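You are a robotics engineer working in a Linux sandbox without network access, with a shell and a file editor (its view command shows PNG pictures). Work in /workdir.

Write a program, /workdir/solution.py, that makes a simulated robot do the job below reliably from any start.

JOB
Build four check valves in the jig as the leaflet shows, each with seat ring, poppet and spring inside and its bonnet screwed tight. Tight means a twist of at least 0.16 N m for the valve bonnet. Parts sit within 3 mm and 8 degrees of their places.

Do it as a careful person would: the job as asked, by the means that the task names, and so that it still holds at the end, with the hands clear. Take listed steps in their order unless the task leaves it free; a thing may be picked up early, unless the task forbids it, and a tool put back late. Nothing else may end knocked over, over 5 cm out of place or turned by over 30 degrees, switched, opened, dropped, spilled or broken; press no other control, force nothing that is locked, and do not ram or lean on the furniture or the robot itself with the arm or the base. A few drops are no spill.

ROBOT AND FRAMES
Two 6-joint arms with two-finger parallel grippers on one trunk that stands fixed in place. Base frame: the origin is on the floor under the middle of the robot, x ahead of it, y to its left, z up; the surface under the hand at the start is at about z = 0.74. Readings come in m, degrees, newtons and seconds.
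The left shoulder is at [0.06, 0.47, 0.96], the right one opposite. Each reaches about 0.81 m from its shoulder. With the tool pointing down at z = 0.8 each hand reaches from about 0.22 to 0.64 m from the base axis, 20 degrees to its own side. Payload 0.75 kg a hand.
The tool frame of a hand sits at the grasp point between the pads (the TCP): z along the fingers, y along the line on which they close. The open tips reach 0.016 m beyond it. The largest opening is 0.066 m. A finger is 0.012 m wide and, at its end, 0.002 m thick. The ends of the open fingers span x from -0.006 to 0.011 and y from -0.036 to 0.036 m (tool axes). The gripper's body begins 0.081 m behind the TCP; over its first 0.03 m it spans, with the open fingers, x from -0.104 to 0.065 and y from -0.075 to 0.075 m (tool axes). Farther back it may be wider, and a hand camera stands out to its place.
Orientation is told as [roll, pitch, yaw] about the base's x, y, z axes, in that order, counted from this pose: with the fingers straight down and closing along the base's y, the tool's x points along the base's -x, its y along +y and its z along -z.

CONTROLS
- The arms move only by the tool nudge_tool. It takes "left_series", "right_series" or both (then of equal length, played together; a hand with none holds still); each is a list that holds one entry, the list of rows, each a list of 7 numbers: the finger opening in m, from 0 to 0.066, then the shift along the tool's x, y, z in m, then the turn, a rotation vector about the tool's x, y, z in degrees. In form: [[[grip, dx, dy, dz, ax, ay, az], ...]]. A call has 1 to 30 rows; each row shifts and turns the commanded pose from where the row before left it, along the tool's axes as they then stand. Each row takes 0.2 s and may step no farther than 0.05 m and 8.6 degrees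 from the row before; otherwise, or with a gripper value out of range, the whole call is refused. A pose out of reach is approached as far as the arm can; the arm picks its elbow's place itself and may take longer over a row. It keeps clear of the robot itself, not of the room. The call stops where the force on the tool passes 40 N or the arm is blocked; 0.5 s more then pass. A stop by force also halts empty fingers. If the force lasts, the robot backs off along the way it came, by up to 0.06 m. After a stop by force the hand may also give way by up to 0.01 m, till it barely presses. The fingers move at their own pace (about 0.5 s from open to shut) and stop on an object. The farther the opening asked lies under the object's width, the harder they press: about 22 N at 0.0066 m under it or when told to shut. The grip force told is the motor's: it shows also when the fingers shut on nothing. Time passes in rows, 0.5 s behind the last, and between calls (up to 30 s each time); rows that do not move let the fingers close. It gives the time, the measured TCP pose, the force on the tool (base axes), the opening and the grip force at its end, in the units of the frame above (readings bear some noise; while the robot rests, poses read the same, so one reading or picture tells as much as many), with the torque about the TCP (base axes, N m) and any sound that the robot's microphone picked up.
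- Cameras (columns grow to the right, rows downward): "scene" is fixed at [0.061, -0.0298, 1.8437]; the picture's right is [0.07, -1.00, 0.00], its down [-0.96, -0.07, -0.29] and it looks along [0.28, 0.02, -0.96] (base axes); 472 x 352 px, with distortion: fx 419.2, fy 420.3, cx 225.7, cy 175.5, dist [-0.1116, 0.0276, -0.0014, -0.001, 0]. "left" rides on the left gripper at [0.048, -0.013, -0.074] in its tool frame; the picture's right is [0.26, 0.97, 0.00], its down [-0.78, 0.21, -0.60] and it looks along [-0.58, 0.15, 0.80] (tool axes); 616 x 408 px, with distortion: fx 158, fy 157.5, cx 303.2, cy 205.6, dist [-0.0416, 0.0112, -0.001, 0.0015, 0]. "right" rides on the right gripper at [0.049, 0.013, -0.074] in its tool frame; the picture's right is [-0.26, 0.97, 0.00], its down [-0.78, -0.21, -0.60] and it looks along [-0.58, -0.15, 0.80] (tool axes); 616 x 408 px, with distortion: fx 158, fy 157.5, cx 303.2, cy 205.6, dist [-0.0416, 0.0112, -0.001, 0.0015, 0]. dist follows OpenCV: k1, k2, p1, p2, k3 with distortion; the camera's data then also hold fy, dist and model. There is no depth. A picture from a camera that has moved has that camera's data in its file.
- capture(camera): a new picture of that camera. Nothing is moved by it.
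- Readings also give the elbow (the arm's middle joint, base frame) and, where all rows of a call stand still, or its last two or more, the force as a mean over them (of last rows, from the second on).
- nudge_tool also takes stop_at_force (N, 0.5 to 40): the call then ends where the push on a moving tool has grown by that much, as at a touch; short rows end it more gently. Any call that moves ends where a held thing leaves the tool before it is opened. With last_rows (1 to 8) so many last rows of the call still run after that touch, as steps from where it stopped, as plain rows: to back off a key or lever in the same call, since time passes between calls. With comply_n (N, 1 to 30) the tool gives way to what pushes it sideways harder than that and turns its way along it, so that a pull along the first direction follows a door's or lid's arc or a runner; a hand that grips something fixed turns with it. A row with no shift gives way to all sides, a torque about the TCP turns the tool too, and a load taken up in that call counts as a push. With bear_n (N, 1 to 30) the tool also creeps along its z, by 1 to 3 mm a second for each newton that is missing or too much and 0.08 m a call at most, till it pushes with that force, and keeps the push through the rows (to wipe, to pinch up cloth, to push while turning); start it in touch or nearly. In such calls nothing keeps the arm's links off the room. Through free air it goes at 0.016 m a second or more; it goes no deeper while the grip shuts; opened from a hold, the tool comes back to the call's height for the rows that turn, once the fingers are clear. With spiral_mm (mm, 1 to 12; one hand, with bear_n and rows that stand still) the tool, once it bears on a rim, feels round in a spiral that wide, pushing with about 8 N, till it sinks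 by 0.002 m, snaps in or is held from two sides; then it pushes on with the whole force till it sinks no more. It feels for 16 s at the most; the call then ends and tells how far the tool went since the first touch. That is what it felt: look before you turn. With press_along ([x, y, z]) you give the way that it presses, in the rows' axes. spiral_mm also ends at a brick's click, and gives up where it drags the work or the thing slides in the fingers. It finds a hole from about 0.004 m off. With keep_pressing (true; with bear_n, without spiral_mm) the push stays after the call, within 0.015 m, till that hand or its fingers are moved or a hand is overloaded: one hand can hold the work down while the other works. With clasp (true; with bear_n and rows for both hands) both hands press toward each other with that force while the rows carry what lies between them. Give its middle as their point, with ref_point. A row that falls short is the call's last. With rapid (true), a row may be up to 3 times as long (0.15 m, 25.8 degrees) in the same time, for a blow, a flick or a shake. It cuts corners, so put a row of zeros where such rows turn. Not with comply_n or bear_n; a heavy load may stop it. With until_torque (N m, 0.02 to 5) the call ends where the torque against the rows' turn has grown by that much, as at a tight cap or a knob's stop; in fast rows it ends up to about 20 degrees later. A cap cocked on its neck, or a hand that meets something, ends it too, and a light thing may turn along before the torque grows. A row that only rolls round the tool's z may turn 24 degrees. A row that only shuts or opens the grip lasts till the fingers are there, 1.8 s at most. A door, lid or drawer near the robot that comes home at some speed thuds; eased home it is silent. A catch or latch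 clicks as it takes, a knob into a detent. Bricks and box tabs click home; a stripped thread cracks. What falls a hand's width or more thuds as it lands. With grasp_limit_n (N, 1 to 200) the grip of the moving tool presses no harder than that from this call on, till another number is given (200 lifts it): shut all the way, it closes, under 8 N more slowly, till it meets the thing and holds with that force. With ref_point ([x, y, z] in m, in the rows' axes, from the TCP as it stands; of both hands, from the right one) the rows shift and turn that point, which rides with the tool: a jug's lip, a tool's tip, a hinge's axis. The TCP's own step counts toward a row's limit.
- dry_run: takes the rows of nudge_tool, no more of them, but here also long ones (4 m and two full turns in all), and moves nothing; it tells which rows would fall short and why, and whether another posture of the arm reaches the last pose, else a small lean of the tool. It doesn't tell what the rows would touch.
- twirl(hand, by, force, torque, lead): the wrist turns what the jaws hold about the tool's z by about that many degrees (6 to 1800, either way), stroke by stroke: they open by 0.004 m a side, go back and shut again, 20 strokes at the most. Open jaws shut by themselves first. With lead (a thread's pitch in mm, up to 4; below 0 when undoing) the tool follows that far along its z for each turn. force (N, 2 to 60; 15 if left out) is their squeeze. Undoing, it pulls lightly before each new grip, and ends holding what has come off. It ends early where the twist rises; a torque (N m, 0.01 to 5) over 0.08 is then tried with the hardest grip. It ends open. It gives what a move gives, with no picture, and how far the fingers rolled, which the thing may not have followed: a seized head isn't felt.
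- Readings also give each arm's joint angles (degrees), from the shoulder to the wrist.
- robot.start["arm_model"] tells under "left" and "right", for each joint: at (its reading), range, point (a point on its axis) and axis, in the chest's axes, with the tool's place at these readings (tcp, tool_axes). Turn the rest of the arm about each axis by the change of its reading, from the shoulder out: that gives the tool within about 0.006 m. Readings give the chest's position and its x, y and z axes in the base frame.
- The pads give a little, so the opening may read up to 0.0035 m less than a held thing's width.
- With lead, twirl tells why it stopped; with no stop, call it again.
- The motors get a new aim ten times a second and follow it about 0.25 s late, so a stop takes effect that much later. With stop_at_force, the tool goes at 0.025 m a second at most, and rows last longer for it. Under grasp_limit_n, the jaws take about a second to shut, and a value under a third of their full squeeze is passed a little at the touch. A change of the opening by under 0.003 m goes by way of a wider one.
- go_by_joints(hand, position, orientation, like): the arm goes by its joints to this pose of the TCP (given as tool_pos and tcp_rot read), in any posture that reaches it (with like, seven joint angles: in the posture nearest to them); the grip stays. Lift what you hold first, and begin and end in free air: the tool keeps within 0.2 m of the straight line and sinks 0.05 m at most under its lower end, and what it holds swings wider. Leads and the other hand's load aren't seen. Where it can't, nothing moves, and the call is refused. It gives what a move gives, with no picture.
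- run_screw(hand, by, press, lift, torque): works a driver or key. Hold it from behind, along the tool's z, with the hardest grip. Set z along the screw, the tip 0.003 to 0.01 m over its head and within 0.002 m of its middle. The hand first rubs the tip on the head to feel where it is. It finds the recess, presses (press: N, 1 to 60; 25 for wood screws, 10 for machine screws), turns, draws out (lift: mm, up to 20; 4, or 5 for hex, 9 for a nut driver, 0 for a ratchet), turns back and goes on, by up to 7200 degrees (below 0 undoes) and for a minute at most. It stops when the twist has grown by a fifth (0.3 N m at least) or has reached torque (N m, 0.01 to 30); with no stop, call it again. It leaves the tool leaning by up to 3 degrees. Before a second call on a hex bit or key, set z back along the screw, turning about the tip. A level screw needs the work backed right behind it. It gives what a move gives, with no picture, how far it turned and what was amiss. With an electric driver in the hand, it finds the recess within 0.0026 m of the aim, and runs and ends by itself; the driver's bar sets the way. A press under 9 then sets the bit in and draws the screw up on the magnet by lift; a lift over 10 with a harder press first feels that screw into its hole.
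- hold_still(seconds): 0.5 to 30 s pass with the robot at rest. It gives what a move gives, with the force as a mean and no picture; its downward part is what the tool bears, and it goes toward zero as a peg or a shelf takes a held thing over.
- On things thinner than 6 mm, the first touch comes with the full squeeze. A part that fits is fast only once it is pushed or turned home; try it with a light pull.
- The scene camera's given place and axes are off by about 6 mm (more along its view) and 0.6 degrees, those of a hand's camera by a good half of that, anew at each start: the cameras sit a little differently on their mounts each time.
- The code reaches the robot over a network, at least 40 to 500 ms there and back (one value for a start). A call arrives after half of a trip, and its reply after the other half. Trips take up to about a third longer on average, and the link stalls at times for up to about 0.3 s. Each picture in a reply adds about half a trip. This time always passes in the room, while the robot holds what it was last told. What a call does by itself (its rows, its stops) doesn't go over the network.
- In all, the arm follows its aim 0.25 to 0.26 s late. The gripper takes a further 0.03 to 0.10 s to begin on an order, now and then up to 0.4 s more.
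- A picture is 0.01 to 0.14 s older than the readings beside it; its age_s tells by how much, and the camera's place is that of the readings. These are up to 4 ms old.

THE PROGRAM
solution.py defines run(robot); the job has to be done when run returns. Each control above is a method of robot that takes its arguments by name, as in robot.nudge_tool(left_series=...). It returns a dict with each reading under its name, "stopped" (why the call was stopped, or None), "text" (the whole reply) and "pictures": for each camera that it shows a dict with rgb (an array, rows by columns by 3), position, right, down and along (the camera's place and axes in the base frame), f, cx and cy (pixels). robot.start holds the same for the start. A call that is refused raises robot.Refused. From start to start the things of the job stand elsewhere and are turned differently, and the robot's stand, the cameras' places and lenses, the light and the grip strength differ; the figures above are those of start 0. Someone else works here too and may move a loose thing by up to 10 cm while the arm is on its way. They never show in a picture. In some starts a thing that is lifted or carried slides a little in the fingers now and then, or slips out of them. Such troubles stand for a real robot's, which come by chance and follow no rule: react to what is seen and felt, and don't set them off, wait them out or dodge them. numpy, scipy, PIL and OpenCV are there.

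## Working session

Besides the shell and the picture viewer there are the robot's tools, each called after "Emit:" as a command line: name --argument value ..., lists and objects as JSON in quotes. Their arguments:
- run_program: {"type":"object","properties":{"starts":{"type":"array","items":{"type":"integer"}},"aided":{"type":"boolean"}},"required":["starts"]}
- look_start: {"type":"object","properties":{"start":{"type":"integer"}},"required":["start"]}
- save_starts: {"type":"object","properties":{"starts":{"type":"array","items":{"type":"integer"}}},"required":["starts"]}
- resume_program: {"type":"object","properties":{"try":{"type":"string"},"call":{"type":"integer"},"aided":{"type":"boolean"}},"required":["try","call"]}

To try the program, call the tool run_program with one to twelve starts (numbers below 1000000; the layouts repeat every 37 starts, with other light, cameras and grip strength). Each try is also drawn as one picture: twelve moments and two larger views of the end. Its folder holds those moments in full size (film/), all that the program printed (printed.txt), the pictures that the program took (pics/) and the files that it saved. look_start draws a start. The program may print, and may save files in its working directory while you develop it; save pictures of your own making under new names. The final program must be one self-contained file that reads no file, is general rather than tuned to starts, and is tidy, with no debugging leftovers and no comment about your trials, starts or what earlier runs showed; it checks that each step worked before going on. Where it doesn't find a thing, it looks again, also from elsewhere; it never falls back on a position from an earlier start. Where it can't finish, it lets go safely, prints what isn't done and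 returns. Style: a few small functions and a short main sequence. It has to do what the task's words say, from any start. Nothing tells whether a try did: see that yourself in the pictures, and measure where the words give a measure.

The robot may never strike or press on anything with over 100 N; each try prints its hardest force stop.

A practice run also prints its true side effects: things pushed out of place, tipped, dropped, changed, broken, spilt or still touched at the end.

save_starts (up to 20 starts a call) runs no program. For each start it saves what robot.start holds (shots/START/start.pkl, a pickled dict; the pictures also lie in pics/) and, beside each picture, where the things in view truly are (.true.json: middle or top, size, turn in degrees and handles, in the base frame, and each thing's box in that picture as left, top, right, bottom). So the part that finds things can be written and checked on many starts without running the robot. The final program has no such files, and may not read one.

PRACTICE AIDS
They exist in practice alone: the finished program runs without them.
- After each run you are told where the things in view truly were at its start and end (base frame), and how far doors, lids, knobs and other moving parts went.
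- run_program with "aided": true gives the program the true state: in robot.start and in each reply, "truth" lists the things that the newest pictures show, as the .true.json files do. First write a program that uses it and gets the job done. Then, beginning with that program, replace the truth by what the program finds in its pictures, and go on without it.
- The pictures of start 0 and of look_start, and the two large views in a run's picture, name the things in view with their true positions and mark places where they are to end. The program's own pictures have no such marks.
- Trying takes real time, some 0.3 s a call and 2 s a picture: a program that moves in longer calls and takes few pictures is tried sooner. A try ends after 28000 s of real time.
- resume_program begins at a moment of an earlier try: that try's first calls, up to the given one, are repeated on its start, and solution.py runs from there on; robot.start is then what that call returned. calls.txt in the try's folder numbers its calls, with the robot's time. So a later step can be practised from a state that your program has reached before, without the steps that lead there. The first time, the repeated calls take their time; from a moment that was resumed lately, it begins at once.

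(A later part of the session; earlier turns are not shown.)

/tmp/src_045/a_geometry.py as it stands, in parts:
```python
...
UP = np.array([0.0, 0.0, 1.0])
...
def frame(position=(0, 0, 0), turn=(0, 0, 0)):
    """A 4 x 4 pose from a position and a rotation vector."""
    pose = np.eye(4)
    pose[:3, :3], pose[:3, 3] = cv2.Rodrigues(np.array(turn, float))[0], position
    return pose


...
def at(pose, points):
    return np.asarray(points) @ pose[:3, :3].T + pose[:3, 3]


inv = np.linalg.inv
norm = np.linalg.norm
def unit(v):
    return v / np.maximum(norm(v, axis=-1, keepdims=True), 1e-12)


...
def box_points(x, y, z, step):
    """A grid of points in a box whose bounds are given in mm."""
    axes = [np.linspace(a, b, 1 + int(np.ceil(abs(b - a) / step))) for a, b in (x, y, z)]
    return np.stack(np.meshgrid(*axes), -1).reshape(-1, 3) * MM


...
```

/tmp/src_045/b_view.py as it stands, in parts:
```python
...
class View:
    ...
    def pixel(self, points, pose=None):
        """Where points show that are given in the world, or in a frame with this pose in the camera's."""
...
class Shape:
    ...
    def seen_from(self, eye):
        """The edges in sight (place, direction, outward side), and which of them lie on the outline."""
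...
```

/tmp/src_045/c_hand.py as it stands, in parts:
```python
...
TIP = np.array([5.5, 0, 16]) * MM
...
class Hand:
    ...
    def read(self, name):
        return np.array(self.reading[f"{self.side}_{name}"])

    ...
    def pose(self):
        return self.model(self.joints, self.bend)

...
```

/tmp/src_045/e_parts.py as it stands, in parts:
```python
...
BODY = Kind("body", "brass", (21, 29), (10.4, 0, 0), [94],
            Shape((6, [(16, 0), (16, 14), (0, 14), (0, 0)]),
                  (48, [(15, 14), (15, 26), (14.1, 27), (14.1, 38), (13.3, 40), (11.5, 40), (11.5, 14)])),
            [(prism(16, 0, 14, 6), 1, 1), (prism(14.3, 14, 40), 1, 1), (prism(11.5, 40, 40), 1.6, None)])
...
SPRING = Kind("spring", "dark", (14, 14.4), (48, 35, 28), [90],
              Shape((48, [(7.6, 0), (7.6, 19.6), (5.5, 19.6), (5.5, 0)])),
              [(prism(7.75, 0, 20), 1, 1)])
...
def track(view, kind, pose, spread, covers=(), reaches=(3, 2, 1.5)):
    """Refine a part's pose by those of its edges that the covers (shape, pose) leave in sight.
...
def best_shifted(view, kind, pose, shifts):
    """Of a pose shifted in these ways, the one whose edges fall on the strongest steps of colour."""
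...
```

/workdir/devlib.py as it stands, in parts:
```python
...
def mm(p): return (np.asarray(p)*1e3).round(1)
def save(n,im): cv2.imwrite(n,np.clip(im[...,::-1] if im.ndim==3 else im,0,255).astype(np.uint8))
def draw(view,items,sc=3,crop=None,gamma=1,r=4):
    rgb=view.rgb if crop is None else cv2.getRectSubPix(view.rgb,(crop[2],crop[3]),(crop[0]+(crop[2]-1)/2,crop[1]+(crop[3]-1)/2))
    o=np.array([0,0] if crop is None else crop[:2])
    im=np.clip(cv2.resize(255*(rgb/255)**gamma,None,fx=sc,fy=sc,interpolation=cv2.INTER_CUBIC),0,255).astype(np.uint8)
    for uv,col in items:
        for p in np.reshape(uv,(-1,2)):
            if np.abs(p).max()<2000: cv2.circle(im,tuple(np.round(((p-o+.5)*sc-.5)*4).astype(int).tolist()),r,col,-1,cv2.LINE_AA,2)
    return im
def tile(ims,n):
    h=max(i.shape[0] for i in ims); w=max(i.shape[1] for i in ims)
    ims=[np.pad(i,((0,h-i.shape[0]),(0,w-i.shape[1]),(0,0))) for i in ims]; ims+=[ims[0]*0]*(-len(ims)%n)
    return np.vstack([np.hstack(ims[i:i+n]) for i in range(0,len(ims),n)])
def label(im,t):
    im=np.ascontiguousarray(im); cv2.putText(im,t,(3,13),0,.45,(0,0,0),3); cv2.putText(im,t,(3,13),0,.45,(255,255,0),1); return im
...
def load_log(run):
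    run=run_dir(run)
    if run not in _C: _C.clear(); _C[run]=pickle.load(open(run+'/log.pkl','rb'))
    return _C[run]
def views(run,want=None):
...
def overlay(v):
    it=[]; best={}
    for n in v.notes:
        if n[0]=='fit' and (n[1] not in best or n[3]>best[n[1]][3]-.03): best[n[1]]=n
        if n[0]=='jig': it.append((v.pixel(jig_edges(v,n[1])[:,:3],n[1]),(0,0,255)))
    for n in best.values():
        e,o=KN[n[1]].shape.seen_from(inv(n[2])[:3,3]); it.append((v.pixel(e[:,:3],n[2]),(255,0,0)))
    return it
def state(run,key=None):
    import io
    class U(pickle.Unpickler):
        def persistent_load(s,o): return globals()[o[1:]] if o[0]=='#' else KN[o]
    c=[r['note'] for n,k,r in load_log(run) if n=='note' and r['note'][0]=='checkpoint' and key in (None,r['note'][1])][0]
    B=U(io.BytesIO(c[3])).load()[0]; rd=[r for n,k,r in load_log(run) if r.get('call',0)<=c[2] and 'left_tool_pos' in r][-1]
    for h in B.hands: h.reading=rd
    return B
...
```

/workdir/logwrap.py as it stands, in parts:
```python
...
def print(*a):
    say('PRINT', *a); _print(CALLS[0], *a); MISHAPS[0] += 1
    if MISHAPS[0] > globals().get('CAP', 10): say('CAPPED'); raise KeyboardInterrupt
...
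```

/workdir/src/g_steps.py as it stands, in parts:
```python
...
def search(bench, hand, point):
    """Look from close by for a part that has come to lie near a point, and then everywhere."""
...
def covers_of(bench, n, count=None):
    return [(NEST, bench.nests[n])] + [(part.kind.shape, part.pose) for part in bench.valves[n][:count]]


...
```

```bash
cd /workdir && awk '$1>=719' runs/045_start46/log.txt | grep -E "STEP|PRINT|pick|survey|closely|searched|CONFIRM|placed pop|!" | cut -c1-200 | head -24
```

```text
719  closely right [ 816.4 -396.1] []
749  closely left [403.  256.9] [('bod', 0.89), ('bon', 0.92)]
749 survey [('bon', 464, 322), ('bon', 459, 250), ('spr', 549, -170), ('bon', 449, 106), ('bon', 379, 242), ('spr', 466, -233), ('spr', 586, -329), ('spr', 334, -20)] [0, 0, 0, 4, 4] trays [(-50.0, -2
749 searched [0, 0, 1, 0, 0] [('spr', 586, -329, 0.94, np.True_), ('spr', 334, -20, 0.94, np.True_)]
752    placed poppet 3 False 0.27
755    placed poppet 3 [ 0.8  0.3 21.2] yaw -0.0 tilt 0.0 0.48
755    CONFIRM poppet 3 [ 0.8  0.3 21.2] yaw -0.0 tilt 0.0 0.48 T[ -0.  -64.2] z[22. 48.] tilt 0 yaw -168.0
755 STEP fit spring 1 t=1341
755  pick spring left (25, -55) [333.9 -20.1 742. ] yaw 0.0 tilt 0.0 0.94
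784    CONFIRM spring 1 [-0.  -0.3 28.1] yaw 58.5 tilt 0.0 0.00 T[0.3 0.8] z[28. 49.] tilt 0 yaw -28.0
784 STEP fit spring 0 t=1384
784  pick spring right (15, 35) [ 548.6 -170.2  742. ] yaw 0.0 tilt 0.0 0.97
815    CONFIRM spring 0 [-0.3  0.2 27.8] yaw -0.2 tilt 0.0 0.00 T[-3.1 -1.2] z[28. 49.] tilt 0 yaw 98.0
815 STEP fit spring 2 t=1433
815  pick spring right (40, 0) [ 466.  -232.6  742. ] yaw 0.0 tilt 0.0 0.96
847    CONFIRM spring 2 [ 0.3  0.1 27.3] yaw 57.7 tilt 0.0 0.00 T[-1.4 -0.2] z[28. 49.] tilt 0 yaw 133.0
847 STEP fit spring 3 t=1482
847  pick spring right (10, 65) [ 585.9 -328.6  742. ] yaw 0.0 tilt 0.0 0.94
876  pick spring left (10, -70) [410.6  34.2 742. ] yaw -5.4 tilt 0.0 1.00
917    CONFIRM spring 3 [ 0.2  0.4 27.3] yaw 0.9 tilt 0.0 0.00 T[-0.   1.8] z[22. 43.] tilt 0 yaw -179.0
917 STEP fit bonnet 1 t=1598
917  pick bonnet left (25, -50) [464.  322.5 742. ] yaw 40.0 tilt 0.0 0.98
949    CONFIRM bonnet 1 [ 0.2  0.1 32.4] yaw 10.1 tilt 0.0 0.74 
952    CONFIRM bonnet 1 [ 0.3  0.3 32.6] yaw 9.2 tilt 0.0 0.66 
```

```bash
cd /workdir && awk '$1>=430 && $1<=462' runs/045_start45/log.txt | cut -c1-200; grep -h "FELT poppet" runs/045_*/log.txt | awk '{print}' | sed -E 's/.*poppet \[ *([-0-9.]+) +([-0-9.]+) +([-0-9.]+) *\].*tips ([0-9.]+).*/\3 \4/' | sort -n | tr '\n' ';'; echo; grep -h "FELT spring" runs/045_*/log.txt | sed -E 's/.*spring \[ *([-0-9.]+) +([-0-9.]+) +([-0-9.]+) *\].*tips ([0-9.]+).*/\3 \4/' | sort -n | tr '\n' ';'; echo;  grep -h "FELT seat" runs/045_*/log.txt | sed -E 's/.*ring \[ *([-0-9.]+) +([-0-9.]+) +([-0-9.]+) *\].*tips ([0-9.]+).*/\3 \4/' | sort -n | tr '\n' ';'; echo;  grep -h "FELT bonnet" runs/045_*/log.txt | sed -E 's/.*bonnet \[ *([-0-9.]+) +([-0-9.]+) +([-0-9.]+) *\].*tips ([0-9.]+).*/\3 \4/' | sort -n | tr '\n' ';'
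```

```text
430    loose [481.  -45.9 739.3] yaw 0.0 tilt 0.0 0.82 T[-1.  -3.1] z[-12.  14.] tilt 0 yaw 105.0
431      centre -0.5,-1.1,1.8 -0.1,0.6,-0.3
433      sink 0.0,0.0,2.5 0.1,0.2,1.6 -0.3,0.5,-1.3 fz 4
433    closed in [-0.5  1.1 -1.6]
434    shut 8.7 [481. -47. 754.]
435    load [-1.   0.4 -1. ] change [ 1.1 -0.5  0.1] [ 0.  -0.2  0. ] 0.85 w 8.7 T[-0.5 -3.1] z[-12.  14.] tilt 1 yaw 105.0
435    gripped 8.7 22.1 [-1.   0.4 -1. ]
435  insert 2 -45
438    load [-1.   0.3 -1.2] change [-0.   0.1  0.2] [ 0.1 -0.3 -0. ] 0.86 w 8.7 T[ 0.9 -3.1] z[55. 81.] tilt 1 yaw 105.0
438    target [ 0.4 -0.1] 0.65 jig 0.88 off [-0.2 -0.1  0.1] AT [ 0.1 -1.7 54.6]
440    load [-1.   0.3 -1.3] change [0.  0.1 0.1] [ 0.1 -0.4 -0. ] 0.84 w 8.7 T[ 1.  -2.8] z[43. 69.] tilt 0 yaw 105.0
440    target [ 0.4 -0.2] 0.65 jig 0.85 off [-0.1 -0.4  0.1] AT [-0.   1.2 42.7]
445      settle True 5 [-0.1 -0.  -0.1]
449      lower [-0.8  0.1 -4. ] [-0.7 -1.2  3.7]
450    load [-1.   0.3 -1.3] change [ 0. -0.  0.] [-0.  -0.1 -0. ] 0.72 w 8.7 T[ 0.1 -3.2] z[27. 54.] tilt 1 yaw 105.0
450    target [0.5 0.3] 0.67 jig 0.85 off [-0.2 -0.4  0.2] AT [-1.4  0.1 27.1]
450    FELT poppet [-1.4  0.1 27.1] shift [-0.5  0.5] tips 41.4 [-0.7 -1.2  3.7]
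453    placed poppet 2 False 0.34
456    placed poppet 2 False 0.20
459    placed poppet 2 False 0.14
462    placed poppet 2 False 0.15
462    CONFIRM poppet 2 False 0.15 T[ 28.2 -20.8] z[63. 95.] tilt 13 yaw 108.0
462 PRINT trying again: the poppet does not rest in its place
26.9 42.7;26.9 43.2;27.1 41.4;27.7 42.9;28.1 44.0;28.1 44.2;28.2 43.3;28.7 43.8;28.8 45.0;28.9 44.0;29.1 43.8;29.2 44.6;29.4 44.8;29.6 46.3;29.7 45.0;29.8 45.8;29.9 45.3;29.9 45.3;30. 45.2;30.1 43.5;30.1 45.5;30.1 45.5;30.1 45.6;30.2 45.5;30.2 46.5;30.3 44.6;30.3 45.8;30.3 46.3;30.4 45.3;30.4 46.2;30.4 46.4;30.5 46.0;30.9 47.4;31. 45.8;31. 46.6;31.1 45.9;31.1 46.3;31.1 47.3;31.2 47.6;31.3 47.4;31.3 47.6;31.5 46.4;31.5 46.9;31.5 47.3;31.6 47.8;31.7 47.4;33. 48.0;
29.3 44.0;29.6 42.7;31. 43.9;31.9 44.3;32.3 45.9;32.6 44.8;32.6 45.2;32.6 45.7;32.7 45.2;32.8 46.4;32.9 45.8;32.9 46.3;32.9 46.9;33.4 45.9;33.5 45.6;33.5 47.4;33.6 46.9;33.7 47.4;33.8 47.2;33.9 46.9;34. 47.5;34. 48.6;34.1 47.1;34.1 47.1;34.1 47.4;34.1 47.7;34.2 48.2;34.2 50.1;34.4 47.3;34.4 48.4;34.6 47.4;34.6 47.7;34.6 48.5;34.8 48.2;35. 49.2;35. 49.4;35.1 48.2;35.2 48.7;35.6 49.1;35.6 49.6;35.7 48.3;35.8 49.5;35.9 48.1;
36.2 41.4;36.2 42.2;36.6 41.8;36.6 42.7;36.8 42.3;36.8 42.4;36.8 42.5;37. 42.1;37. 42.2;37. 42.5;37.1 42.5;37.2 41.6;37.2 42.5;37.3 41.9;37.3 42.1;37.4 42.7;37.6 42.1;37.6 42.4;37.6 43.2;37.7 42.4;37.7 43.1;37.8 42.2;37.8 42.3;37.8 42.6;37.8 42.8;37.9 42.0;37.9 42.6;37.9 42.9;37.9 43.1;38. 42.2;38.1 43.0;38.1 43.1;38.1 43.2;38.1 43.2;38.1 43.8;38.2 43.0;38.4 42.9;38.5 43.0;38.5 43.6;38.6 42.8;38.7 43.0;38.7 43.5;38.7 43.6;38.8 42.9;38.8 43.1;39. 44.0;39.2 43.1;39.2 44.2;
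31.7 45.6;32.3 44.2;32.5 46.4;32.6 44.3;32.6 45.9;32.8 44.5;32.9 45.0;33. 45.1;33.1 44.5;33.1 44.6;33.2 45.1;33.2 45.4;33.2 46.1;33.3 45.3;33.3 45.7;33.3 46.0;33.3 46.6;33.4 44.8;33.4 45.1;33.4 45.7;33.4 46.5;33.4 46.8;33.5 45.1;33.5 45.4;33.5 46.0;33.9 45.7;34.1 48.0;34.4 46.1;34.4 47.4;34.6 46.7;35.6 47.6;35.7 47.8;36. 47.7;36.6 48.4;37.2 54.0;51.9 62.3;53.2 63.0;53.5 63.3;54. 64.0;54.4 64.9;68.5 79.1;
```

```bash
cd /workdir && grep -h -E "placed (poppet|body)" runs/045_*/log.txt | awk '{print $3, $NF}' | sort | uniq -c | awk '{printf "%s %s x%s; ", $2,$3,$1}'; echo; for s in 38 40 43 44 47; do echo == $s; grep -E "insert|FELT bonnet|lower|wiggled|placed bonnet|CONFIRM bonnet|PULL" runs/045_start$s/log.txt | grep -B8 -A4 -E "FELT bonnet.* 3[5-9]\.[0-9]? *\] shift" | cut -c1-150 | head -16; done
```

```text
body 0.49 x1; body 0.53 x1; body 0.55 x3; body 0.56 x2; body 0.57 x4; body 0.58 x2; body 0.59 x6; body 0.60 x1; body 0.61 x1; body 0.62 x3; body 0.63 x4; body 0.64 x3; body 0.65 x3; body 0.66 x5; body 0.67 x5; body 0.68 x2; body 0.69 x1; body 0.72 x1; poppet 0.10 x1; poppet 0.12 x2; poppet 0.14 x2; poppet 0.15 x3; poppet 0.16 x1; poppet 0.17 x2; poppet 0.18 x3; poppet 0.19 x1; poppet 0.20 x3; poppet 0.21 x3; poppet 0.22 x2; poppet 0.23 x1; poppet 0.24 x1; poppet 0.26 x1; poppet 0.27 x2; poppet 0.34 x1; poppet 0.48 x1; poppet 0.51 x1; poppet 0.54 x1; poppet 0.57 x1; poppet 0.58 x2; poppet 0.60 x2; poppet 0.61 x2; poppet 0.62 x5; poppet 0.64 x2; poppet 0.65 x4; poppet 0.66 x1; poppet 0.67 x2; poppet 0.68 x3; poppet 0.69 x2; poppet 0.70 x1; poppet 0.71 x1; poppet 0.72 x2; poppet 0.73 x1; poppet 0.74 x3; poppet 0.75 x2; poppet 0.76 x2; poppet 0.77 x1; poppet 0.78 x1; poppet 0.83 x1; 
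== 38
1085    CONFIRM bonnet 3 [-0.1  0.2 28.1] yaw 18.0 tilt 0.0 0.77 
1102  insert 1 50
1118      wiggled (0.004,) [529.7 -90.8 801.3] [3.4 0.1 7.7]
1121      wiggled (0.004,) [529.4 -90.6 801.2] [4.7 3.2 5.5]
1123      wiggled (0.005,) [529.6 -91.2 800.6] [6.  2.6 6.8]
1126      wiggled (0.004,) [529.8 -90.8 800.6] [4.3 1.8 7.6]
1128      wiggled (0.005,) [529.9 -90.7 800.2] [8.4 4.4 7.6]
1128      lower [2.8 2.5 3.4] [8.4 4.4 7.6]
1129    FELT bonnet [ 1.5  1.2 35.7] shift [-0.8 -0.8] tips 47.8 [8.4 4.4 7.6]
1132    placed bonnet 1 False 0.39
1135    placed bonnet 1 False 0.46
1138    placed bonnet 1 False 0.42
1141    placed bonnet 1 False 0.45
== 40
779    CONFIRM bonnet 1 [ 0.4  0.4 32. ] yaw 17.8 tilt 0.0 0.68 
923    placed bonnet 1 [-0.1  0.3 28. ] yaw 13.8 tilt 0.0 0.73
923    CONFIRM bonnet 1 [-0.1  0.3 28. ] yaw 13.8 tilt 0.0 0.73 
940  insert 0 -60
956      wiggled (0.004,) [524.7 -53.8 799.5] [-1.5  1.6  3.2]
959      wiggled (0.004,) [524.6 -53.4 799.7] [ 3.9 -1.8  4.8]
961      wiggled (0.005,) [524.9 -55.5 800.4] [-7.1  8.4  3.7]
961      lower [ 2.3 -2.3  4.1] [-7.1  8.4  3.7]
962    FELT bonnet [ 1.5 -2.  36.6] shift [-0.8  0.6] tips 48.4 [-7.1  8.4  3.7]
965    placed bonnet 0 False 0.28
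972    placed bonnet 0 False 0.42
975    placed bonnet 0 False 0.42
978    placed bonnet 0 False 0.41
== 43
760    placed bonnet 1 [ 0.2  0.4 32.3] yaw 20.3 tilt 0.0 0.68
760    CONFIRM bonnet 1 [ 0.2  0.4 32.3] yaw 20.3 tilt 0.0 0.68 
908    placed bonnet 1 [ 0.   0.3 27.9] yaw 18.3 tilt 0.0 0.70
908    CONFIRM bonnet 1 [ 0.   0.3 27.9] yaw 18.3 tilt 0.0 0.70 
921  insert 0 -60
935      wiggled (0.004,) [522.  -50.5 805.8] [-9.7  8.1  4.2]
937      wiggled (0.005,) [522.4 -51.7 805.8] [-15.   14.6   3.9]
937      lower [ 1.6 -2.7  4.3] [-15.   14.6   3.9]
938    FELT bonnet [-0.2 -1.6 37.2] shift [-1.5  1.5] tips 54.0 [-15.   14.6   3.9]
941    placed bonnet 0 False 0.48
948    placed bonnet 0 False 0.40
951    placed bonnet 0 False 0.44
954    placed bonnet 0 False 0.41
== 44
586      lower [-0.2  0.3 -1.4] [ 1.3 -0.4  4.7]
604  insert 0 50
621      lower [ 0.1 -0.4 -0.7] [-0.5  0.2  4.7]
643  insert 2 -55
655      wiggled (0.004,) [478.   32.5 799.8] [-17.4  18.2   4.2]
658      wiggled (0.004,) [477.7  32.3 799.8] [-16.9  20.    4.4]
660      wiggled (0.005,) [478.9  32.3 799.6] [-15.5  17.8   3.8]
660      lower [ 2.4 -0.8  2.8] [-15.5  17.8   3.8]
661    FELT bonnet [ 1.1  0.8 35.6] shift [-0.5  1.9] tips 47.6 [-15.5  17.8   3.8]
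664    placed bonnet 2 False 0.54
667    placed bonnet 2 False 0.48
670    placed bonnet 2 False 0.50
673    placed bonnet 2 False 0.45
== 47
1107    placed bonnet 0 [ 0.   0.1 28.5] yaw 57.8 tilt 0.0 0.78
1107    CONFIRM bonnet 0 [ 0.   0.1 28.5] yaw 57.8 tilt 0.0 0.78 
1121    placed bonnet 0 [-0.1  0.3 29.2] yaw -2.5 tilt 0.0 0.80
1121    CONFIRM bonnet 0 [-0.1  0.3 29.2] yaw -2.5 tilt 0.0 0.80 
1137  insert 2 -50
1152      wiggled (0.004,) [521.3  79.3 799.2] [-12.    9.7   5.4]
1154      wiggled (0.005,) [520.7  78.9 799.4] [-18.8  14.7   3.1]
1154      lower [ 1.1 -1.5  3.2] [-18.8  14.7   3.1]
1155    FELT bonnet [-0.5 -1.2 36. ] shift [-1.   0.3] tips 47.7 [-18.8  14.7   3.1]
1158    placed bonnet 2 False 0.48
1161    placed bonnet 2 False 0.48
1164    placed bonnet 2 False 0.48
1167    placed bonnet 2 False 0.40
```

```bash
cd /workdir && for a in 38:1100:1130 40:938:963 43:919:939 44:641:662 47:1135:1156; do IFS=: read s c0 c1 <<< "$a"; echo == $s; awk -v a=$c0 -v b=$c1 '$1>=a && $1<=b' runs/045_start$s/log.txt | grep -v -E "centre|sink|loose" | cut -c1-170; done
```

```text
== 38
1100    closed in [ 1.   0.1 -0.4]
1101    shut 34.0 [315.1 193.1 756.8]
1102    load [ 0.2 -0.1 -0.9] change [1.2 0.5 0.4] [ 0.4 -0.5  0.1] 0.71 w 34.0 
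1102    gripped 34.0 33.0 [ 0.2 -0.1 -0.9]
1102  insert 1 50
1106    load [ 0.3 -0.1 -1. ] change [-0.2 -0.1 -0. ] [-0.4  0.5  0.1] 0.60 w 34.0 
1106    target [-0.4 -0.3] 0.60 jig 0.90 off [ 1.4 -1.   0.5] AT [ 1.1 -0.2 54.2]
1108    load [ 0.3 -0.1 -1.1] change [-0.1 -0.1  0.1] [-0.3 -0.   0.1] 0.60 w 34.0 
1108    target [-0.2 -0.3] 0.62 jig 0.84 off [ 1.2 -1.2  0.8] AT [-1.4 -1.1 46.1]
1113      settle True 5 [-0.5  0.2 -0.1]
1118      wiggled (0.004,) [529.7 -90.8 801.3] [3.4 0.1 7.7]
1121      wiggled (0.004,) [529.4 -90.6 801.2] [4.7 3.2 5.5]
1123      wiggled (0.005,) [529.6 -91.2 800.6] [6.  2.6 6.8]
1126      wiggled (0.004,) [529.8 -90.8 800.6] [4.3 1.8 7.6]
1128      wiggled (0.005,) [529.9 -90.7 800.2] [8.4 4.4 7.6]
1128      lower [2.8 2.5 3.4] [8.4 4.4 7.6]
1129    load [ 0.1 -0.2 -1.3] change [-0.3 -0.1  0.3] [-0.2  1.3 -1.8] 0.59 w 33.8 
1129    target [0.3 0.1] 0.56 jig 0.83 off [ 1.3 -1.2  0.4] AT [ 1.5  1.2 35.7]
1129    FELT bonnet [ 1.5  1.2 35.7] shift [-0.8 -0.8] tips 47.8 [8.4 4.4 7.6]
== 40
938    closed in [-0.9  1.  -0.9]
939    shut 33.9 [516.6 341.2 755. ]
940    load [-0.5  0.2 -1.1] change [0.1 0.2 0.2] [-0.4  0.3 -0.5] 0.50 w 33.9 
940    gripped 33.9 23.9 [-0.5  0.2 -1.1]
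940  insert 0 -60
945    load [-0.2  0.1 -1.4] change [-0.4 -0.3  0. ] [-0.   0.2 -0.8] 0.55 w 33.9 
945    target [-0.1 -0.9] 0.48 jig 0.83 off [ 0.5  0.3 -0.2] AT [-1.2  2.5 51.5]
947    load [ 0.   0.  -1.6] change [-0.2 -0.2  0. ] [-0.2  0.1 -0.1] 0.53 w 33.9 
947    target [-0.1 -1. ] 0.55 jig 0.85 off [ 0.8  0.1 -0.1] AT [-1.2  0.9 43.8]
956      wiggled (0.004,) [524.7 -53.8 799.5] [-1.5  1.6  3.2]
959      wiggled (0.004,) [524.6 -53.4 799.7] [ 3.9 -1.8  4.8]
961      wiggled (0.005,) [524.9 -55.5 800.4] [-7.1  8.4  3.7]
961      lower [ 2.3 -2.3  4.1] [-7.1  8.4  3.7]
962    load [ 0.2  0.  -1.8] change [-0.3 -0.1  0. ] [ 0.   0.  -0.8] 0.50 w 33.9 
962    target [-0.2 -0.3] 0.34 jig 0.86 off [ 0.7  0.2 -0.1] AT [ 1.5 -2.  36.6]
962    FELT bonnet [ 1.5 -2.  36.6] shift [-0.8  0.6] tips 48.4 [-7.1  8.4  3.7]
== 43
919    closed in [-0.8  0.6 -0.7]
920    shut 33.8 [437.6 238.  756.2]
921    load [-1.2 -0.2 -0.3] change [-0.8  0.1  0.5] [ 0.8  1.1 50.1] 0.65 w 33.8 
921    gripped 33.8 21.8 [-1.2 -0.2 -0.3]
921  insert 0 -60
925    load [ 1.7 -0.2  3.6] change [ 0.3 -0.4 -4.8] [-1.  -0.7  0.8] 0.66 w 33.6 T[-69.7 379.4] z[-8. 38.] tilt 0 yaw 82.0
925    target [-0.5 -0.2] 0.64 jig 0.82 off [-0.   0.8  0.3] AT [ 0.2  2.2 47.3]
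927    load [ 2.  -0.2  3.5] change [ 0.3 -0.2 -0.1] [-0.4 -0.6  0.4] 0.68 w 33.6 T[-68.4 380.1] z[-8. 38.] tilt 0 yaw 82.0
927    target [-0.4 -0.1] 0.69 jig 0.80 off [-0.1  0.8  0.4] AT [-1.1  1.1 48.1]
935      wiggled (0.004,) [522.  -50.5 805.8] [-9.7  8.1  4.2]
937      wiggled (0.005,) [522.4 -51.7 805.8] [-15.   14.6   3.9]
937      lower [ 1.6 -2.7  4.3] [-15.   14.6   3.9]
938    load [ 2.1 -0.1  3.3] change [ 0.6 -0.3  0.1] [-0.8 -1.9  0.5] 0.60 w 33.6 T[-69.8 382.4] z[-8. 38.] tilt 0 yaw 82.0
938    target [-0.2  0.4] 0.40 jig 0.86 off [0.2 0.6 0.6] AT [-0.2 -1.6 37.2]
938    FELT bonnet [-0.2 -1.6 37.2] shift [-1.5  1.5] tips 54.0 [-15.   14.6   3.9]
== 44
641    closed in [-1.5  1.  -0.5]
642    shut 34.1 [454.8 206.2 754.7]
643    load [-0.8 -0.1 -0.5] change [-0.   0.7 -0.2] [-0.7 -0.3 -0. ] 0.66 w 34.1 
643    gripped 34.1 24.1 [-0.8 -0.1 -0.5]
643  insert 2 -55
647    load [-0.7 -0.  -0.7] change [0.1 0.1 0.2] [-0.2 -0.   0.3] 0.67 w 34.1 
647    target [-0.3 -0.6] 0.59 jig 0.92 off [0.6 0.7 1.5] AT [ 0.6  1.5 54.5]
649    load [-0.7 -0.  -0.6] change [ 0.  -0.  -0.1] [ 0.1 -0.1 -0. ] 0.65 w 34.1 
649    target [-0.3 -0.6] 0.54 jig 0.93 off [0.7 0.5 1.2] AT [ 1.   1.5 47.6]
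655      wiggled (0.004,) [478.   32.5 799.8] [-17.4  18.2   4.2]
658      wiggled (0.004,) [477.7  32.3 799.8] [-16.9  20.    4.4]
660      wiggled (0.005,) [478.9  32.3 799.6] [-15.5  17.8   3.8]
660      lower [ 2.4 -0.8  2.8] [-15.5  17.8   3.8]
661    load [-0.7  0.  -0.9] change [-0.2  0.6  0.3] [ 2.3  1.  -0.6] 0.64 w 33.9 
661    target [ 0.2 -0.1] 0.78 jig 0.93 off [0.9 0.4 1.2] AT [ 1.1  0.8 35.6]
661    FELT bonnet [ 1.1  0.8 35.6] shift [-0.5  1.9] tips 47.6 [-15.5  17.8   3.8]
== 47
1135    closed in [-0.6  0.2 -0.8]
1136    shut 34.0 [435.7 168.3 751.5]
1137    load [-2.3  0.  -1. ] change [-1.5 -1.   0.2] [-0.3  0.4  0.1] 0.66 w 34.0 
1137    gripped 34.0 32.7 [-2.3  0.  -1. ]
1137  insert 2 -50
1140    load [-2.3  0.  -1. ] change [-0.2 -0.2 -0. ] [-0.6  0.6  0.9] 0.66 w 34.0 
1140    target [-0.  -0.1] 0.60 jig 0.87 off [ 0.8 -0.3  0.3] AT [ 0.5 -0.3 52.7]
1142    load [-2.3  0.1 -1. ] change [-0.  -0.1  0. ] [-0.3  0.1  0.1] 0.65 w 34.0 
1142    target [-0.4 -0. ] 0.76 jig 0.87 off [ 1.1 -0.3  0. ] AT [-1.3  0.7 41. ]
1152      wiggled (0.004,) [521.3  79.3 799.2] [-12.    9.7   5.4]
1154      wiggled (0.005,) [520.7  78.9 799.4] [-18.8  14.7   3.1]
1154      lower [ 1.1 -1.5  3.2] [-18.8  14.7   3.1]
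1155    load [-2.2 -0.1 -1. ] change [-0.3  0.  -0.1] [-0.8  1.3  0.3] 0.57 w 33.8 
1155    target [ 0.  -0.4] 0.64 jig 0.85 off [ 0.8 -0.3  0.4] AT [-0.5 -1.2 36. ]
1155    FELT bonnet [-0.5 -1.2 36. ] shift [-1.   0.3] tips 47.7 [-18.8  14.7   3.1]
```

```bash
cd /workdir && cat > t130.py <<'E'
from devlib import *
ims=[]
for run,calls in (('45:44',[649,661,664]),('45:47',[1142,1155,1158]),('45:38',[1108,1129,1132]),('45:40',[947,962,965])):
    for v in views(run,set(calls)):
        u=v.pixel(TIP,inv(v.mount)); ims.append(label(draw(v,overlay(v)[-2:] if 0 else [],2.6,(int(u[0])-70,int(u[1])-125,140,170),r=3),'%s %d'%(run,v.call)))
save('v/a.png',tile(ims,3)[:900]); save('v/b.png',tile(ims[6:],3))
E
python t130.py
```

```text
(no output)
```

View /workdir/v/a.png

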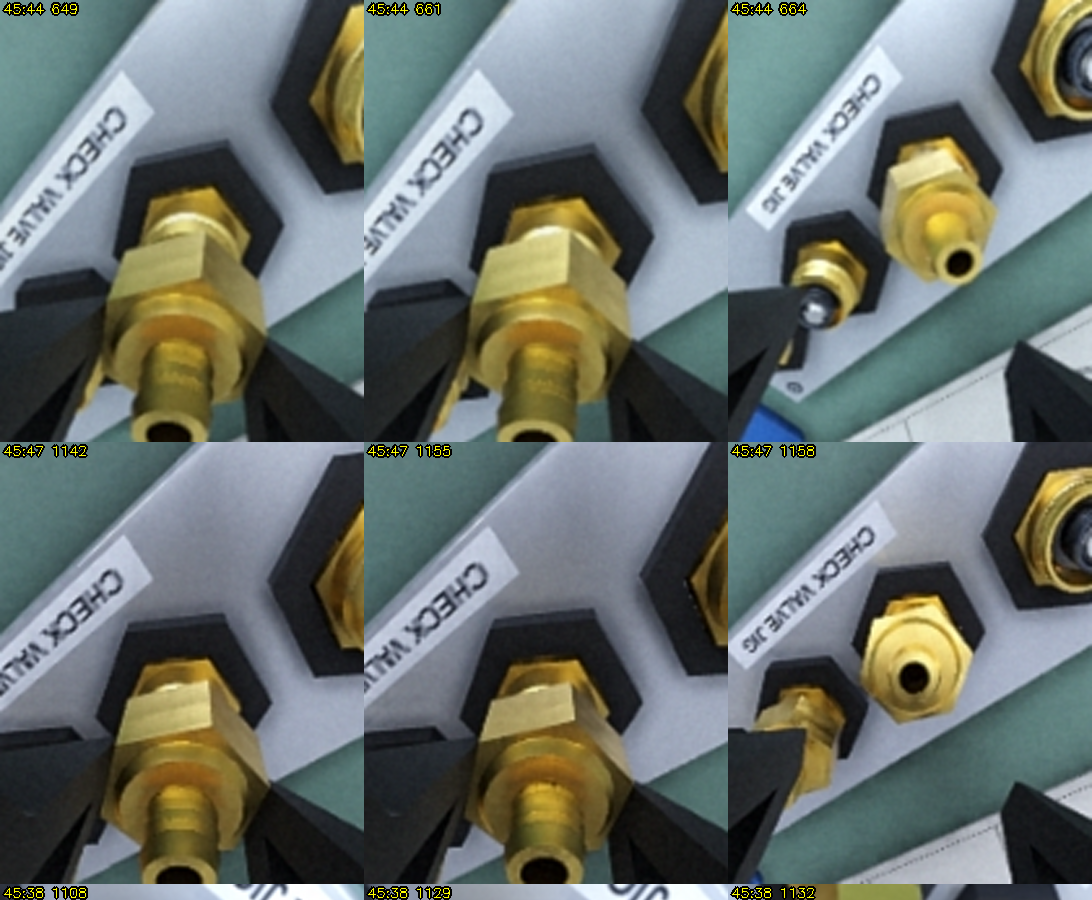

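```bash
cd /workdir && cat > t131.py <<'E'
from devlib import *
import re
for run in sorted(glob.glob('runs/04[0-5]_start*')):
    try: txt=open(run+'/log.txt').read(); L=load_log(run)
    except Exception: continue
    if 'FELT bonnet' not in txt or 'fit spring' not in txt: continue
    T=[(r['call'],r['truth']) for n,k,r in L if r.get('truth') and 'call' in r]
    B=state(run) if 0 else None
    n=hd=None; first_=False
    for line in txt.split('\n'):
        w=line.split()
        if len(w)>1 and w[1]=='insert': n,hd,first_=int(w[2]),float(w[3]),True; c0=int(w[0])
        if 'FELT bonnet' in line and first_:
            first_=False
            f=np.array(re.search(r'\[(.*?)\]',line).group(1).split(),float)
            if B is None: B=state(run,'clear_behind_jig')
            p=B.nests[n][:3,3]; last={}
            for c,tt in T:
                if c>c0+6: break
                for t in tt:
                    if norm(np.array(t['centre'][:2])-p[:2])<.02:
                        for k in ('body','spring','poppet'):
                            if k in t['name']: last[k]=t
            if len(last)<3: continue
            R=frame(turn=-np.radians(hd)*UP)
            o=lambda k: mm(at(R,np.r_[np.array(last[k]['centre'][:2])-last['body']['centre'][:2],0]))[:2]
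            print(run[5:],n,'hd',hd,'felt',at(R,f).round(1),'spring',o('spring'),last['spring']['tilt'],'poppet',o('poppet'),last['poppet']['tilt'],'<<<' if f[2]>35 else '')
E
python t131.py; python - <<'E'
import pickle
L=pickle.load(open('/workdir/runs/045_start44/log.pkl','rb'))
for n,k,r in L:
    if r.get('call')==649: print(r['truth'][:3]); print([t['name'] for t in r['truth']])
E
```

```text
045_start38 2 hd -45.0 felt [-1.4  0.8 32.3] spring [0. 0.] 0 poppet [0. 0.] 0 
045_start38 3 hd -40.0 felt [-1.2  1.4 33.2] spring [0.8 0.6] 0 poppet [0.8 0.6] 0 
045_start38 1 hd 50.0 felt [ 1.9 -0.4 35.7] spring [-1.4  0.1] 0 poppet [-1.4  0.1] 0 <<<
045_start38 1 hd 50.0 felt [-0.9  8.1 54.4] spring [ 2.1 -8.7] 27 poppet [ 1.6 -6.5] 27 <<<
045_start39 2 hd -40.0 felt [-1.5  0.3 33.3] spring [-0.1 -1.4] 0 poppet [0. 0.] 0 
045_start39 1 hd 50.0 felt [-0.4  0.6 33.4] spring [-0.8 -0.6] 0 poppet [-0.6  0.8] 0 
045_start39 3 hd -50.0 felt [-1.6  0.1 32.9] spring [-0.8  0.6] 0 poppet [-0.8  0.6] 0 
045_start39 0 hd -60.0 felt [-1.4 -0.  32.5] spring [1.4 0.4] 0 poppet [1.4 0.4] 0 
045_start40 1 hd -40.0 felt [ 0.1 -0.4 33.3] spring [0. 0.] 0 poppet [0. 0.] 0 
045_start40 0 hd -60.0 felt [ 2.5  0.3 36.6] spring [ 1.2 -1.9] 0 poppet [ 0.9 -0.5] 0 <<<
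045_start40 0 hd -60.0 felt [-7.1  5.8 68.5] spring [0.6 3.1] 9 poppet [0.1 2.2] 6 <<<
045_start41 3 hd 40.0 felt [ 0.2  0.7 33.4] spring [0. 0.] 0 poppet [0.6 0.8] 0 
045_start41 2 hd 45.0 felt [-0.2  0.5 33.5] spring [0. 0.] 0 poppet [-0.7  0.7] 0 
045_start41 1 hd 50.0 felt [-0.1  0.2 33.3] spring [-1.4  0.1] 0 poppet [0. 0.] 0 
045_start41 0 hd 50.0 felt [ 0.6  0.  33.9] spring [-0.6  0.8] 0 poppet [-0.6  0.8] 0 
045_start42 2 hd -50.0 felt [-0.2 -1.3 33.5] spring [1.4 0.1] 0 poppet [0. 0.] 0 
045_start42 1 hd 50.0 felt [-0.3  0.2 33.4] spring [ 1.4 -0.1] 0 poppet [0.8 0.6] 0 
045_start42 3 hd -50.0 felt [ 0.1 -1.6 33.1] spring [-0.8  0.6] 0 poppet [-0.8  0.6] 0 
045_start42 0 hd 50.0 felt [-0.6  0.3 33.4] spring [-0.8 -0.6] 0 poppet [ 0.6 -0.8] 0 
045_start43 1 hd -40.0 felt [-1.  -0.8 33.1] spring [-0.6  0.8] 0 poppet [0. 0.] 0 
045_start43 0 hd -60.0 felt [ 1.3 -1.  37.2] spring [-0.1 -2.2] 0 poppet [-0.5 -0.9] 0 <<<
045_start44 2 hd -55.0 felt [-0.   1.4 35.6] spring [-1.1 -1.6] 0 poppet [-0.6 -0.8] 0 <<<
045_start44 2 hd -40.0 felt [-2.2 -0.2 31.7] spring [10.1  2. ] 43 poppet [7.9 1.4] 37 
045_start44 2 hd -40.0 felt [-1.7  1.3 34.6] spring [5.  0.3] 43 poppet [5.  0.3] 42 
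045_start44 2 hd -55.0 felt [ 0.9  1.2 34.4] spring [6.7 2.6] 43 poppet [6.7 2.6] 42 
045_start46 1 hd -50.0 felt [-1.4 -0.7 32.6] spring [-0.1  1.4] 0 poppet [0. 0.] 0 
045_start46 0 hd 50.0 felt [-1.2  0.5 34.1] spring [-0.6  0.8] 0 poppet [-0.6  0.8] 0 
045_start46 2 hd -45.0 felt [-2.1 -0.7 32.8] spring [0. 0.] 0 poppet [0. 0.] 0 
045_start47 1 hd -40.0 felt [ 0.  -0.5 33.3] spring [0. 0.] 0 poppet [0. 0.] 0 
045_start47 0 hd -60.0 felt [ 0.9 -0.3 33.5] spring [-0.5 -0.9] 0 poppet [-0.5 -0.9] 0 
045_start47 2 hd -50.0 felt [ 0.6 -1.2 36. ] spring [0.6 0.8] 0 poppet [-0.8  0.6] 0 <<<
045_start47 2 hd -50.0 felt [ 3.1 -0.5 34.4] spring [-9.6  4.1] 2 poppet [-10.2   3.4] 0 
045_start48 2 hd -40.0 felt [ 0.4 -0.8 33.2] spring [-0.6  0.8] 0 poppet [-0.6  0.8] 0 
045_start48 1 hd 55.0 felt [-0.6  0.2 33.4] spring [0.2 1.4] 0 poppet [-0.6  0.8] 0 
045_start48 3 hd -50.0 felt [ 0.5 -0.8 33. ] spring [-1.4 -0.1] 0 poppet [-0.6 -0.8] 0 
045_start48 0 hd -60.0 felt [ 0.4 -0.8 33.2] spring [0. 0.] 0 poppet [0. 0.] 0 
[{'name': 'valve body', 'centre': [0.473, -0.106, 0.772], 'size': [0.032, 0.037, 0.04], 'yaw': -90.0, 'tilt': 0, 'foot_top_z': [0.752, 0.792]}, {'name': 'valve body', 'centre': [0.474, -0.042, 0.772], 'size': [0.032, 0.037, 0.04], 'yaw': -30.0, 'tilt': 0, 'foot_top_z': [0.752, 0.792]}, {'name': 'valve body', 'centre': [0.474, 0.021, 0.772], 'size': [0.032, 0.037, 0.04], 'yaw': 90.0, 'tilt': 0, 'foot_top_z': [0.752, 0.792]}]
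['valve body', 'valve body', 'valve body', 'valve body', 'seat ring', 'seat ring', 'seat ring', 'seat ring', 'poppet', 'poppet', 'poppet', 'poppet', 'valve spring', 'valve spring', 'valve spring', 'valve spring']
```

```bash
cd /workdir && cat > t132.py <<'E'
from devlib import *
import re
rows=[]
for run in sorted(glob.glob('runs/045_start*')):
    txt=open(run+'/log.txt').read(); L=load_log(run)
    if 'FELT spring' not in txt: continue
    T=[(r['call'],r['truth']) for n,k,r in L if r.get('truth') and 'call' in r]
    B=state(run,'clear_behind_jig')
    for line in txt.split('\n'):
        w=line.split()
        if len(w)>1 and w[1]=='insert': n,hd=int(w[2]),float(w[3])
        g=lambda: np.array(re.search(r'\[(.*?)\]',line).group(1).split(),float)
        if len(w)>1 and w[1]=='target': tg=g()
        if 'FELT spring' in line or 'FELT poppet' in line:
            f=g(); c0=int(w[0]); p=B.nests[n][:3,3]; last={}
            for c,tt in T:
                if c>c0+4: break
                for t in tt:
                    if norm(np.array(t['centre'][:2])-p[:2])<.02:
                        for k in ('body','spring','poppet'):
                            if k in t['name']: last[k]=t
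            k=w[2]
            if k not in last or 'body' not in last or 'poppet' not in last: continue
            R=frame(turn=-np.radians(hd)*UP)
            o=lambda k: mm(at(R,np.r_[np.array(last[k]['centre'][:2])-last['body']['centre'][:2],0]))[:2]
            rows.append((k,np.sign(hd),*at(R,np.r_[f[:2]+tg,0])[:2],*o(k)))
            if k=='spring': print(run[5:],n,'hd',hd,'target',at(R,np.r_[tg,0])[:2].round(1),'felt',at(R,f).round(1),'sum',at(R,np.r_[f[:2]+tg,0])[:2].round(1),'spring',o('spring'),'poppet',o('poppet'),'<<<' if norm(o('spring'))>1.5 else '')
for k in ('poppet','spring'):
  for s in (-1,1):
    a=np.array([r[2:] for r in rows if r[0]==k and r[1]==s]); print(k,s,len(a),a.mean(0).round(2),a.std(0).round(2),np.corrcoef(a.T)[[0,1],[2,3]].round(2))
E
python t132.py
```

```text
045_start37 2 hd 45.0 target [-0.1  0.3] felt [ 0.4 -0.5 29.6] sum [ 0.2 -0.2] spring [-0.7 -0.7] poppet [0. 0.] 
045_start37 1 hd 35.0 target [-0.1  1.1] felt [-0.9  0.1 34. ] sum [-1.   1.2] spring [-0.8  0.6] poppet [-0.8  0.6] 
045_start37 3 hd -45.0 target [0. 0.] felt [-0.8 -0.1 32.6] sum [-0.8 -0.1] spring [0.7 0.7] poppet [0. 0.] 
045_start38 2 hd 45.0 target [0.1 0.1] felt [ 0.1 -0.6 35.2] sum [ 0.2 -0.5] spring [0. 0.] poppet [0. 0.] 
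045_start38 3 hd 40.0 target [-0.6 -0.1] felt [-1.9  0.8 35.9] sum [-2.5  0.7] spring [ 0.8 -0.6] poppet [ 0.8 -0.6] 
045_start38 1 hd 35.0 target [-0.7  0.2] felt [-1.9 -0.6 31. ] sum [-2.6 -0.4] spring [-1.4 -0.2] poppet [-1.4 -0.2] 
045_start38 0 hd 30.0 target [-0.6 -0.4] felt [-1.3 -0.4 33.6] sum [-1.8 -0.8] spring [-1.4 -0.4] poppet [-0.5 -0.9] 
045_start39 2 hd 50.0 target [-0.  -0.1] felt [-2.   0.1 32.6] sum [-2.1 -0. ] spring [-1.4  0.1] poppet [0. 0.] 
045_start39 1 hd 50.0 target [-0.6  0. ] felt [-1.7 -0.2 32.8] sum [-2.2 -0.2] spring [-0.8 -0.6] poppet [-0.6  0.8] 
045_start39 3 hd -45.0 target [-0.1  0.1] felt [-1.8  0.6 35.6] sum [-1.9  0.6] spring [-0.7  0.7] poppet [-0.7  0.7] 
045_start39 0 hd 45.0 target [ 0.  -0.3] felt [-1.3  0.2 31.9] sum [-1.3 -0.1] spring [-0.7 -0.7] poppet [-0.7 -0.7] 
045_start40 1 hd -50.0 target [-0.2  0.4] felt [-1.4 -0.1 34.2] sum [-1.6  0.3] spring [0. 0.] poppet [0. 0.] 
045_start40 0 hd 35.0 target [0.1 0. ] felt [-1.  -0.6 33.7] sum [-0.9 -0.6] spring [-2.  -1.1] poppet [-0.6 -0.8] <<<
045_start40 2 hd -45.0 target [-0.9  0.4] felt [-1.7  0.4 35.8] sum [-2.6  0.8] spring [0. 0.] poppet [-0.7 -0.7] 
045_start40 3 hd -55.0 target [-0.3  0.1] felt [ 0.5  0.7 35.7] sum [0.2 0.7] spring [ 0.8 -0.6] poppet [ 0.8 -0.6] 
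045_start41 3 hd 35.0 target [0.  0.2] felt [ 0.  -0.1 34.4] sum [0.1 0.1] spring [0. 0.] poppet [0.6 0.8] 
045_start41 2 hd 40.0 target [0.3 0.1] felt [-1.5 -0.3 34.1] sum [-1.1 -0.2] spring [0. 0.] poppet [-0.8  0.6] 
045_start41 1 hd 30.0 target [-0.5 -0.2] felt [-1.7  0.2 33.4] sum [-2.2 -0. ] spring [-1.4 -0.4] poppet [0. 0.] 
045_start41 0 hd 35.0 target [0.4 0.7] felt [-1.   0.6 35.1] sum [-0.7  1.3] spring [-0.8  0.6] poppet [-0.8  0.6] 
045_start42 2 hd -50.0 target [-0.1 -0.3] felt [-3.4 -1.2 29.3] sum [-3.6 -1.4] spring [1.4 0.1] poppet [0. 0.] 
045_start42 1 hd 45.0 target [-0.   0.1] felt [ 0.1 -0.1 35. ] sum [0.1 0.1] spring [ 1.4 -0. ] poppet [0.7 0.7] 
045_start42 3 hd -45.0 target [-0.4 -0.1] felt [ 0.3  0.3 35. ] sum [-0.1  0.2] spring [-0.7  0.7] poppet [-0.7  0.7] 
045_start42 0 hd 45.0 target [0.4 0. ] felt [-1.3 -0.  32.9] sum [-0.8 -0. ] spring [-0.7 -0.7] poppet [ 0.7 -0.7] 
045_start43 1 hd -50.0 target [-0.3  0.4] felt [-0.3 -0.2 32.9] sum [-0.6  0.2] spring [-0.8  0.6] poppet [0. 0.] 
045_start43 0 hd 50.0 target [-0.2  0.4] felt [-2.8  1.  34.2] sum [-3.   1.4] spring [-2.1  0.9] poppet [-0.6  0.8] <<<
045_start43 2 hd 45.0 target [-0.   0.6] felt [-0.8 -0.  34.4] sum [-0.8  0.6] spring [-0.   1.4] poppet [-0.7  0.7] 
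045_start43 3 hd -40.0 target [-0.1  0.4] felt [-0.7 -0.4 35.6] sum [-0.8 -0. ] spring [0.1 1.4] poppet [-0.6  0.8] 
045_start44 2 hd -50.0 target [ 0.4 -0.8] felt [-2.1 -0.5 34.1] sum [-1.7 -1.3] spring [-1.3 -1.5] poppet [-0.6 -0.8] <<<
045_start44 1 hd 50.0 target [-0.1 -0.1] felt [ 0.3 -0.2 33.8] sum [ 0.2 -0.2] spring [0. 0.] poppet [0. 0.] 
045_start44 3 hd -50.0 target [ 0.4 -0.2] felt [-1.1 -0.1 33.5] sum [-0.7 -0.3] spring [-0.6 -0.8] poppet [-0.6 -0.8] 
045_start44 0 hd 50.0 target [0.1 0.8] felt [-1.2 -0.2 34.1] sum [-1.   0.6] spring [0. 0.] poppet [0. 0.] 
045_start46 1 hd -50.0 target [-0.   0.6] felt [-0.3  0.5 32.9] sum [-0.4  1.1] spring [-0.1  1.4] poppet [0. 0.] 
045_start46 0 hd 35.0 target [-0.4  0.3] felt [-2.6 -0.  33.5] sum [-3.   0.3] spring [-0.8  0.6] poppet [-0.8  0.6] 
045_start46 2 hd 45.0 target [ 0.4 -0.1] felt [-0.5  0.4 32.7] sum [-0.1  0.2] spring [0. 0.] poppet [0. 0.] 
045_start47 1 hd -50.0 target [-0.4  0.3] felt [-1.7 -0.1 34.6] sum [-2.1  0.2] spring [0. 0.] poppet [0. 0.] 
045_start47 0 hd 45.0 target [-0.   0.4] felt [-1.4  0.8 34.8] sum [-1.4  1.3] spring [-0.7  0.7] poppet [-0.7  0.7] 
045_start47 2 hd 45.0 target [0.4 0.2] felt [-0.7  0.1 34.6] sum [-0.4  0.4] spring [ 0.7 -0.7] poppet [0.7 0.7] 
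045_start47 3 hd -40.0 target [-0.5 -0. ] felt [-1.3  0.  32.3] sum [-1.8  0. ] spring [-1.4  0.1] poppet [-1.4  0.1] 
045_start48 2 hd -40.0 target [-0.5 -0.4] felt [-0.9 -0.3 32.6] sum [-1.5 -0.7] spring [-0.6  0.8] poppet [-0.6  0.8] 
045_start48 1 hd 40.0 target [0.1 0.9] felt [-0.9  0.3 34.6] sum [-0.8  1.2] spring [-0.1  1.4] poppet [-0.8  0.6] 
045_start48 3 hd -40.0 target [ 0.1 -0. ] felt [-0.9  0.2 34.1] sum [-0.8  0.1] spring [-1.4  0.1] poppet [-0.8 -0.6] 
045_start48 0 hd 50.0 target [0.2 0.2] felt [-0.4 -0.  33.9] sum [-0.1  0.2] spring [0. 0.] poppet [0. 0.] 
poppet -1 15 [-0.43 -0.11 -0.19  0.02] [0.6  0.44 0.54 0.44] [0.07 0.02]
poppet 1 28 [-0.5   0.18  0.13  0.24] [0.7  0.47 0.58 0.58] [0.45 0.09]
spring -1 16 [-1.3   0.02 -0.29  0.23] [0.95 0.68 0.78 0.74] [-0.2   0.39]
spring 1 26 [-1.12  0.24 -0.5   0.01] [1.01 0.61 0.82 0.64] [0.54 0.68]
```

```bash
cd /workdir && cat > t133.py <<'E'
from devlib import *
import re
rows=[]; ims=[]
for run in sorted(glob.glob('runs/045_start*')):
    txt=open(run+'/log.txt').read()
    cs={int(l.split()[0]):int(l.split()[3]) for l in txt.split('\n') if 'CONFIRM spring' in l and 'False' not in l}
    if not cs: continue
    B=state(run,'clear_behind_jig'); cps=[r['note'] for n,k,r in load_log(run) if n=='note' and r['note'][0]=='checkpoint']
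    for v in views(run,set(cs)):
        n=cs[v.call]; B=state(run,'fit spring %d'%n)
        if len(B.valves[n])<3: continue
        seen=[x for x in v.notes if x[0]=='jig'][0][1]; v.pose=B.jig@inv(seen)
        p=B.nests[n][:3,3]; last={k:t for t in v.truth for k in ('body','spring') if k in t['name'] and norm(np.array(t['centre'][:2])-p[:2])<.02}
        if len(last)<2: continue
        true=mm(np.array(last['spring']['centre'][:2])-last['body']['centre'][:2])
        body=B.valves[n][0]
        bp,bs=track(v,BODY,body.pose,[1,1,.5,0,0,2],covers_of(B,n,0)+[(SPRING.shape,body.pose@frame(SPRING.seat*UP))])
        g=best_shifted(v,SPRING,bp@frame(SPRING.seat*UP),box_points((-2.4,2.4),(-2.4,2.4),(0,0),.4))
        sp,ss=track(v,SPRING,g,[1,1,.3,0,0,0],[(BODY.shape,bp)])
        d=mm(sp[:2,3]-bp[:2,3]); a=unit((p-v.pose[:3,3])[:2]); R=np.array([a,[-a[1],a[0]]])
        rows.append(np.r_[R@d,R@true]); 
        e,o=SPRING.shape.seen_from(at(inv(sp),v.pose[:3,3])); u=v.pixel(at(bp,.04*UP))
        ims.append(label(draw(v,[(v.pixel(at(sp,e[o,:3])),(255,0,0))],3.4,(int(u[0])-25,int(u[1])-25,50,50),r=3),'%s %s'%((R@d).round(1),(R@true).round(1))))
rows=np.array(rows); print(len(rows),rows.mean(0),rows.std(0),(rows[:,:2]-rows[:,2:]).std(0)); save('v/a.png',tile(ims[:35],7))
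E
python t133.py
```

```text
43 [ 0.1483 -0.1507 -0.3968  0.1052] [0.7804 1.0293 0.8034 0.7625] [0.7983 1.0078]
```

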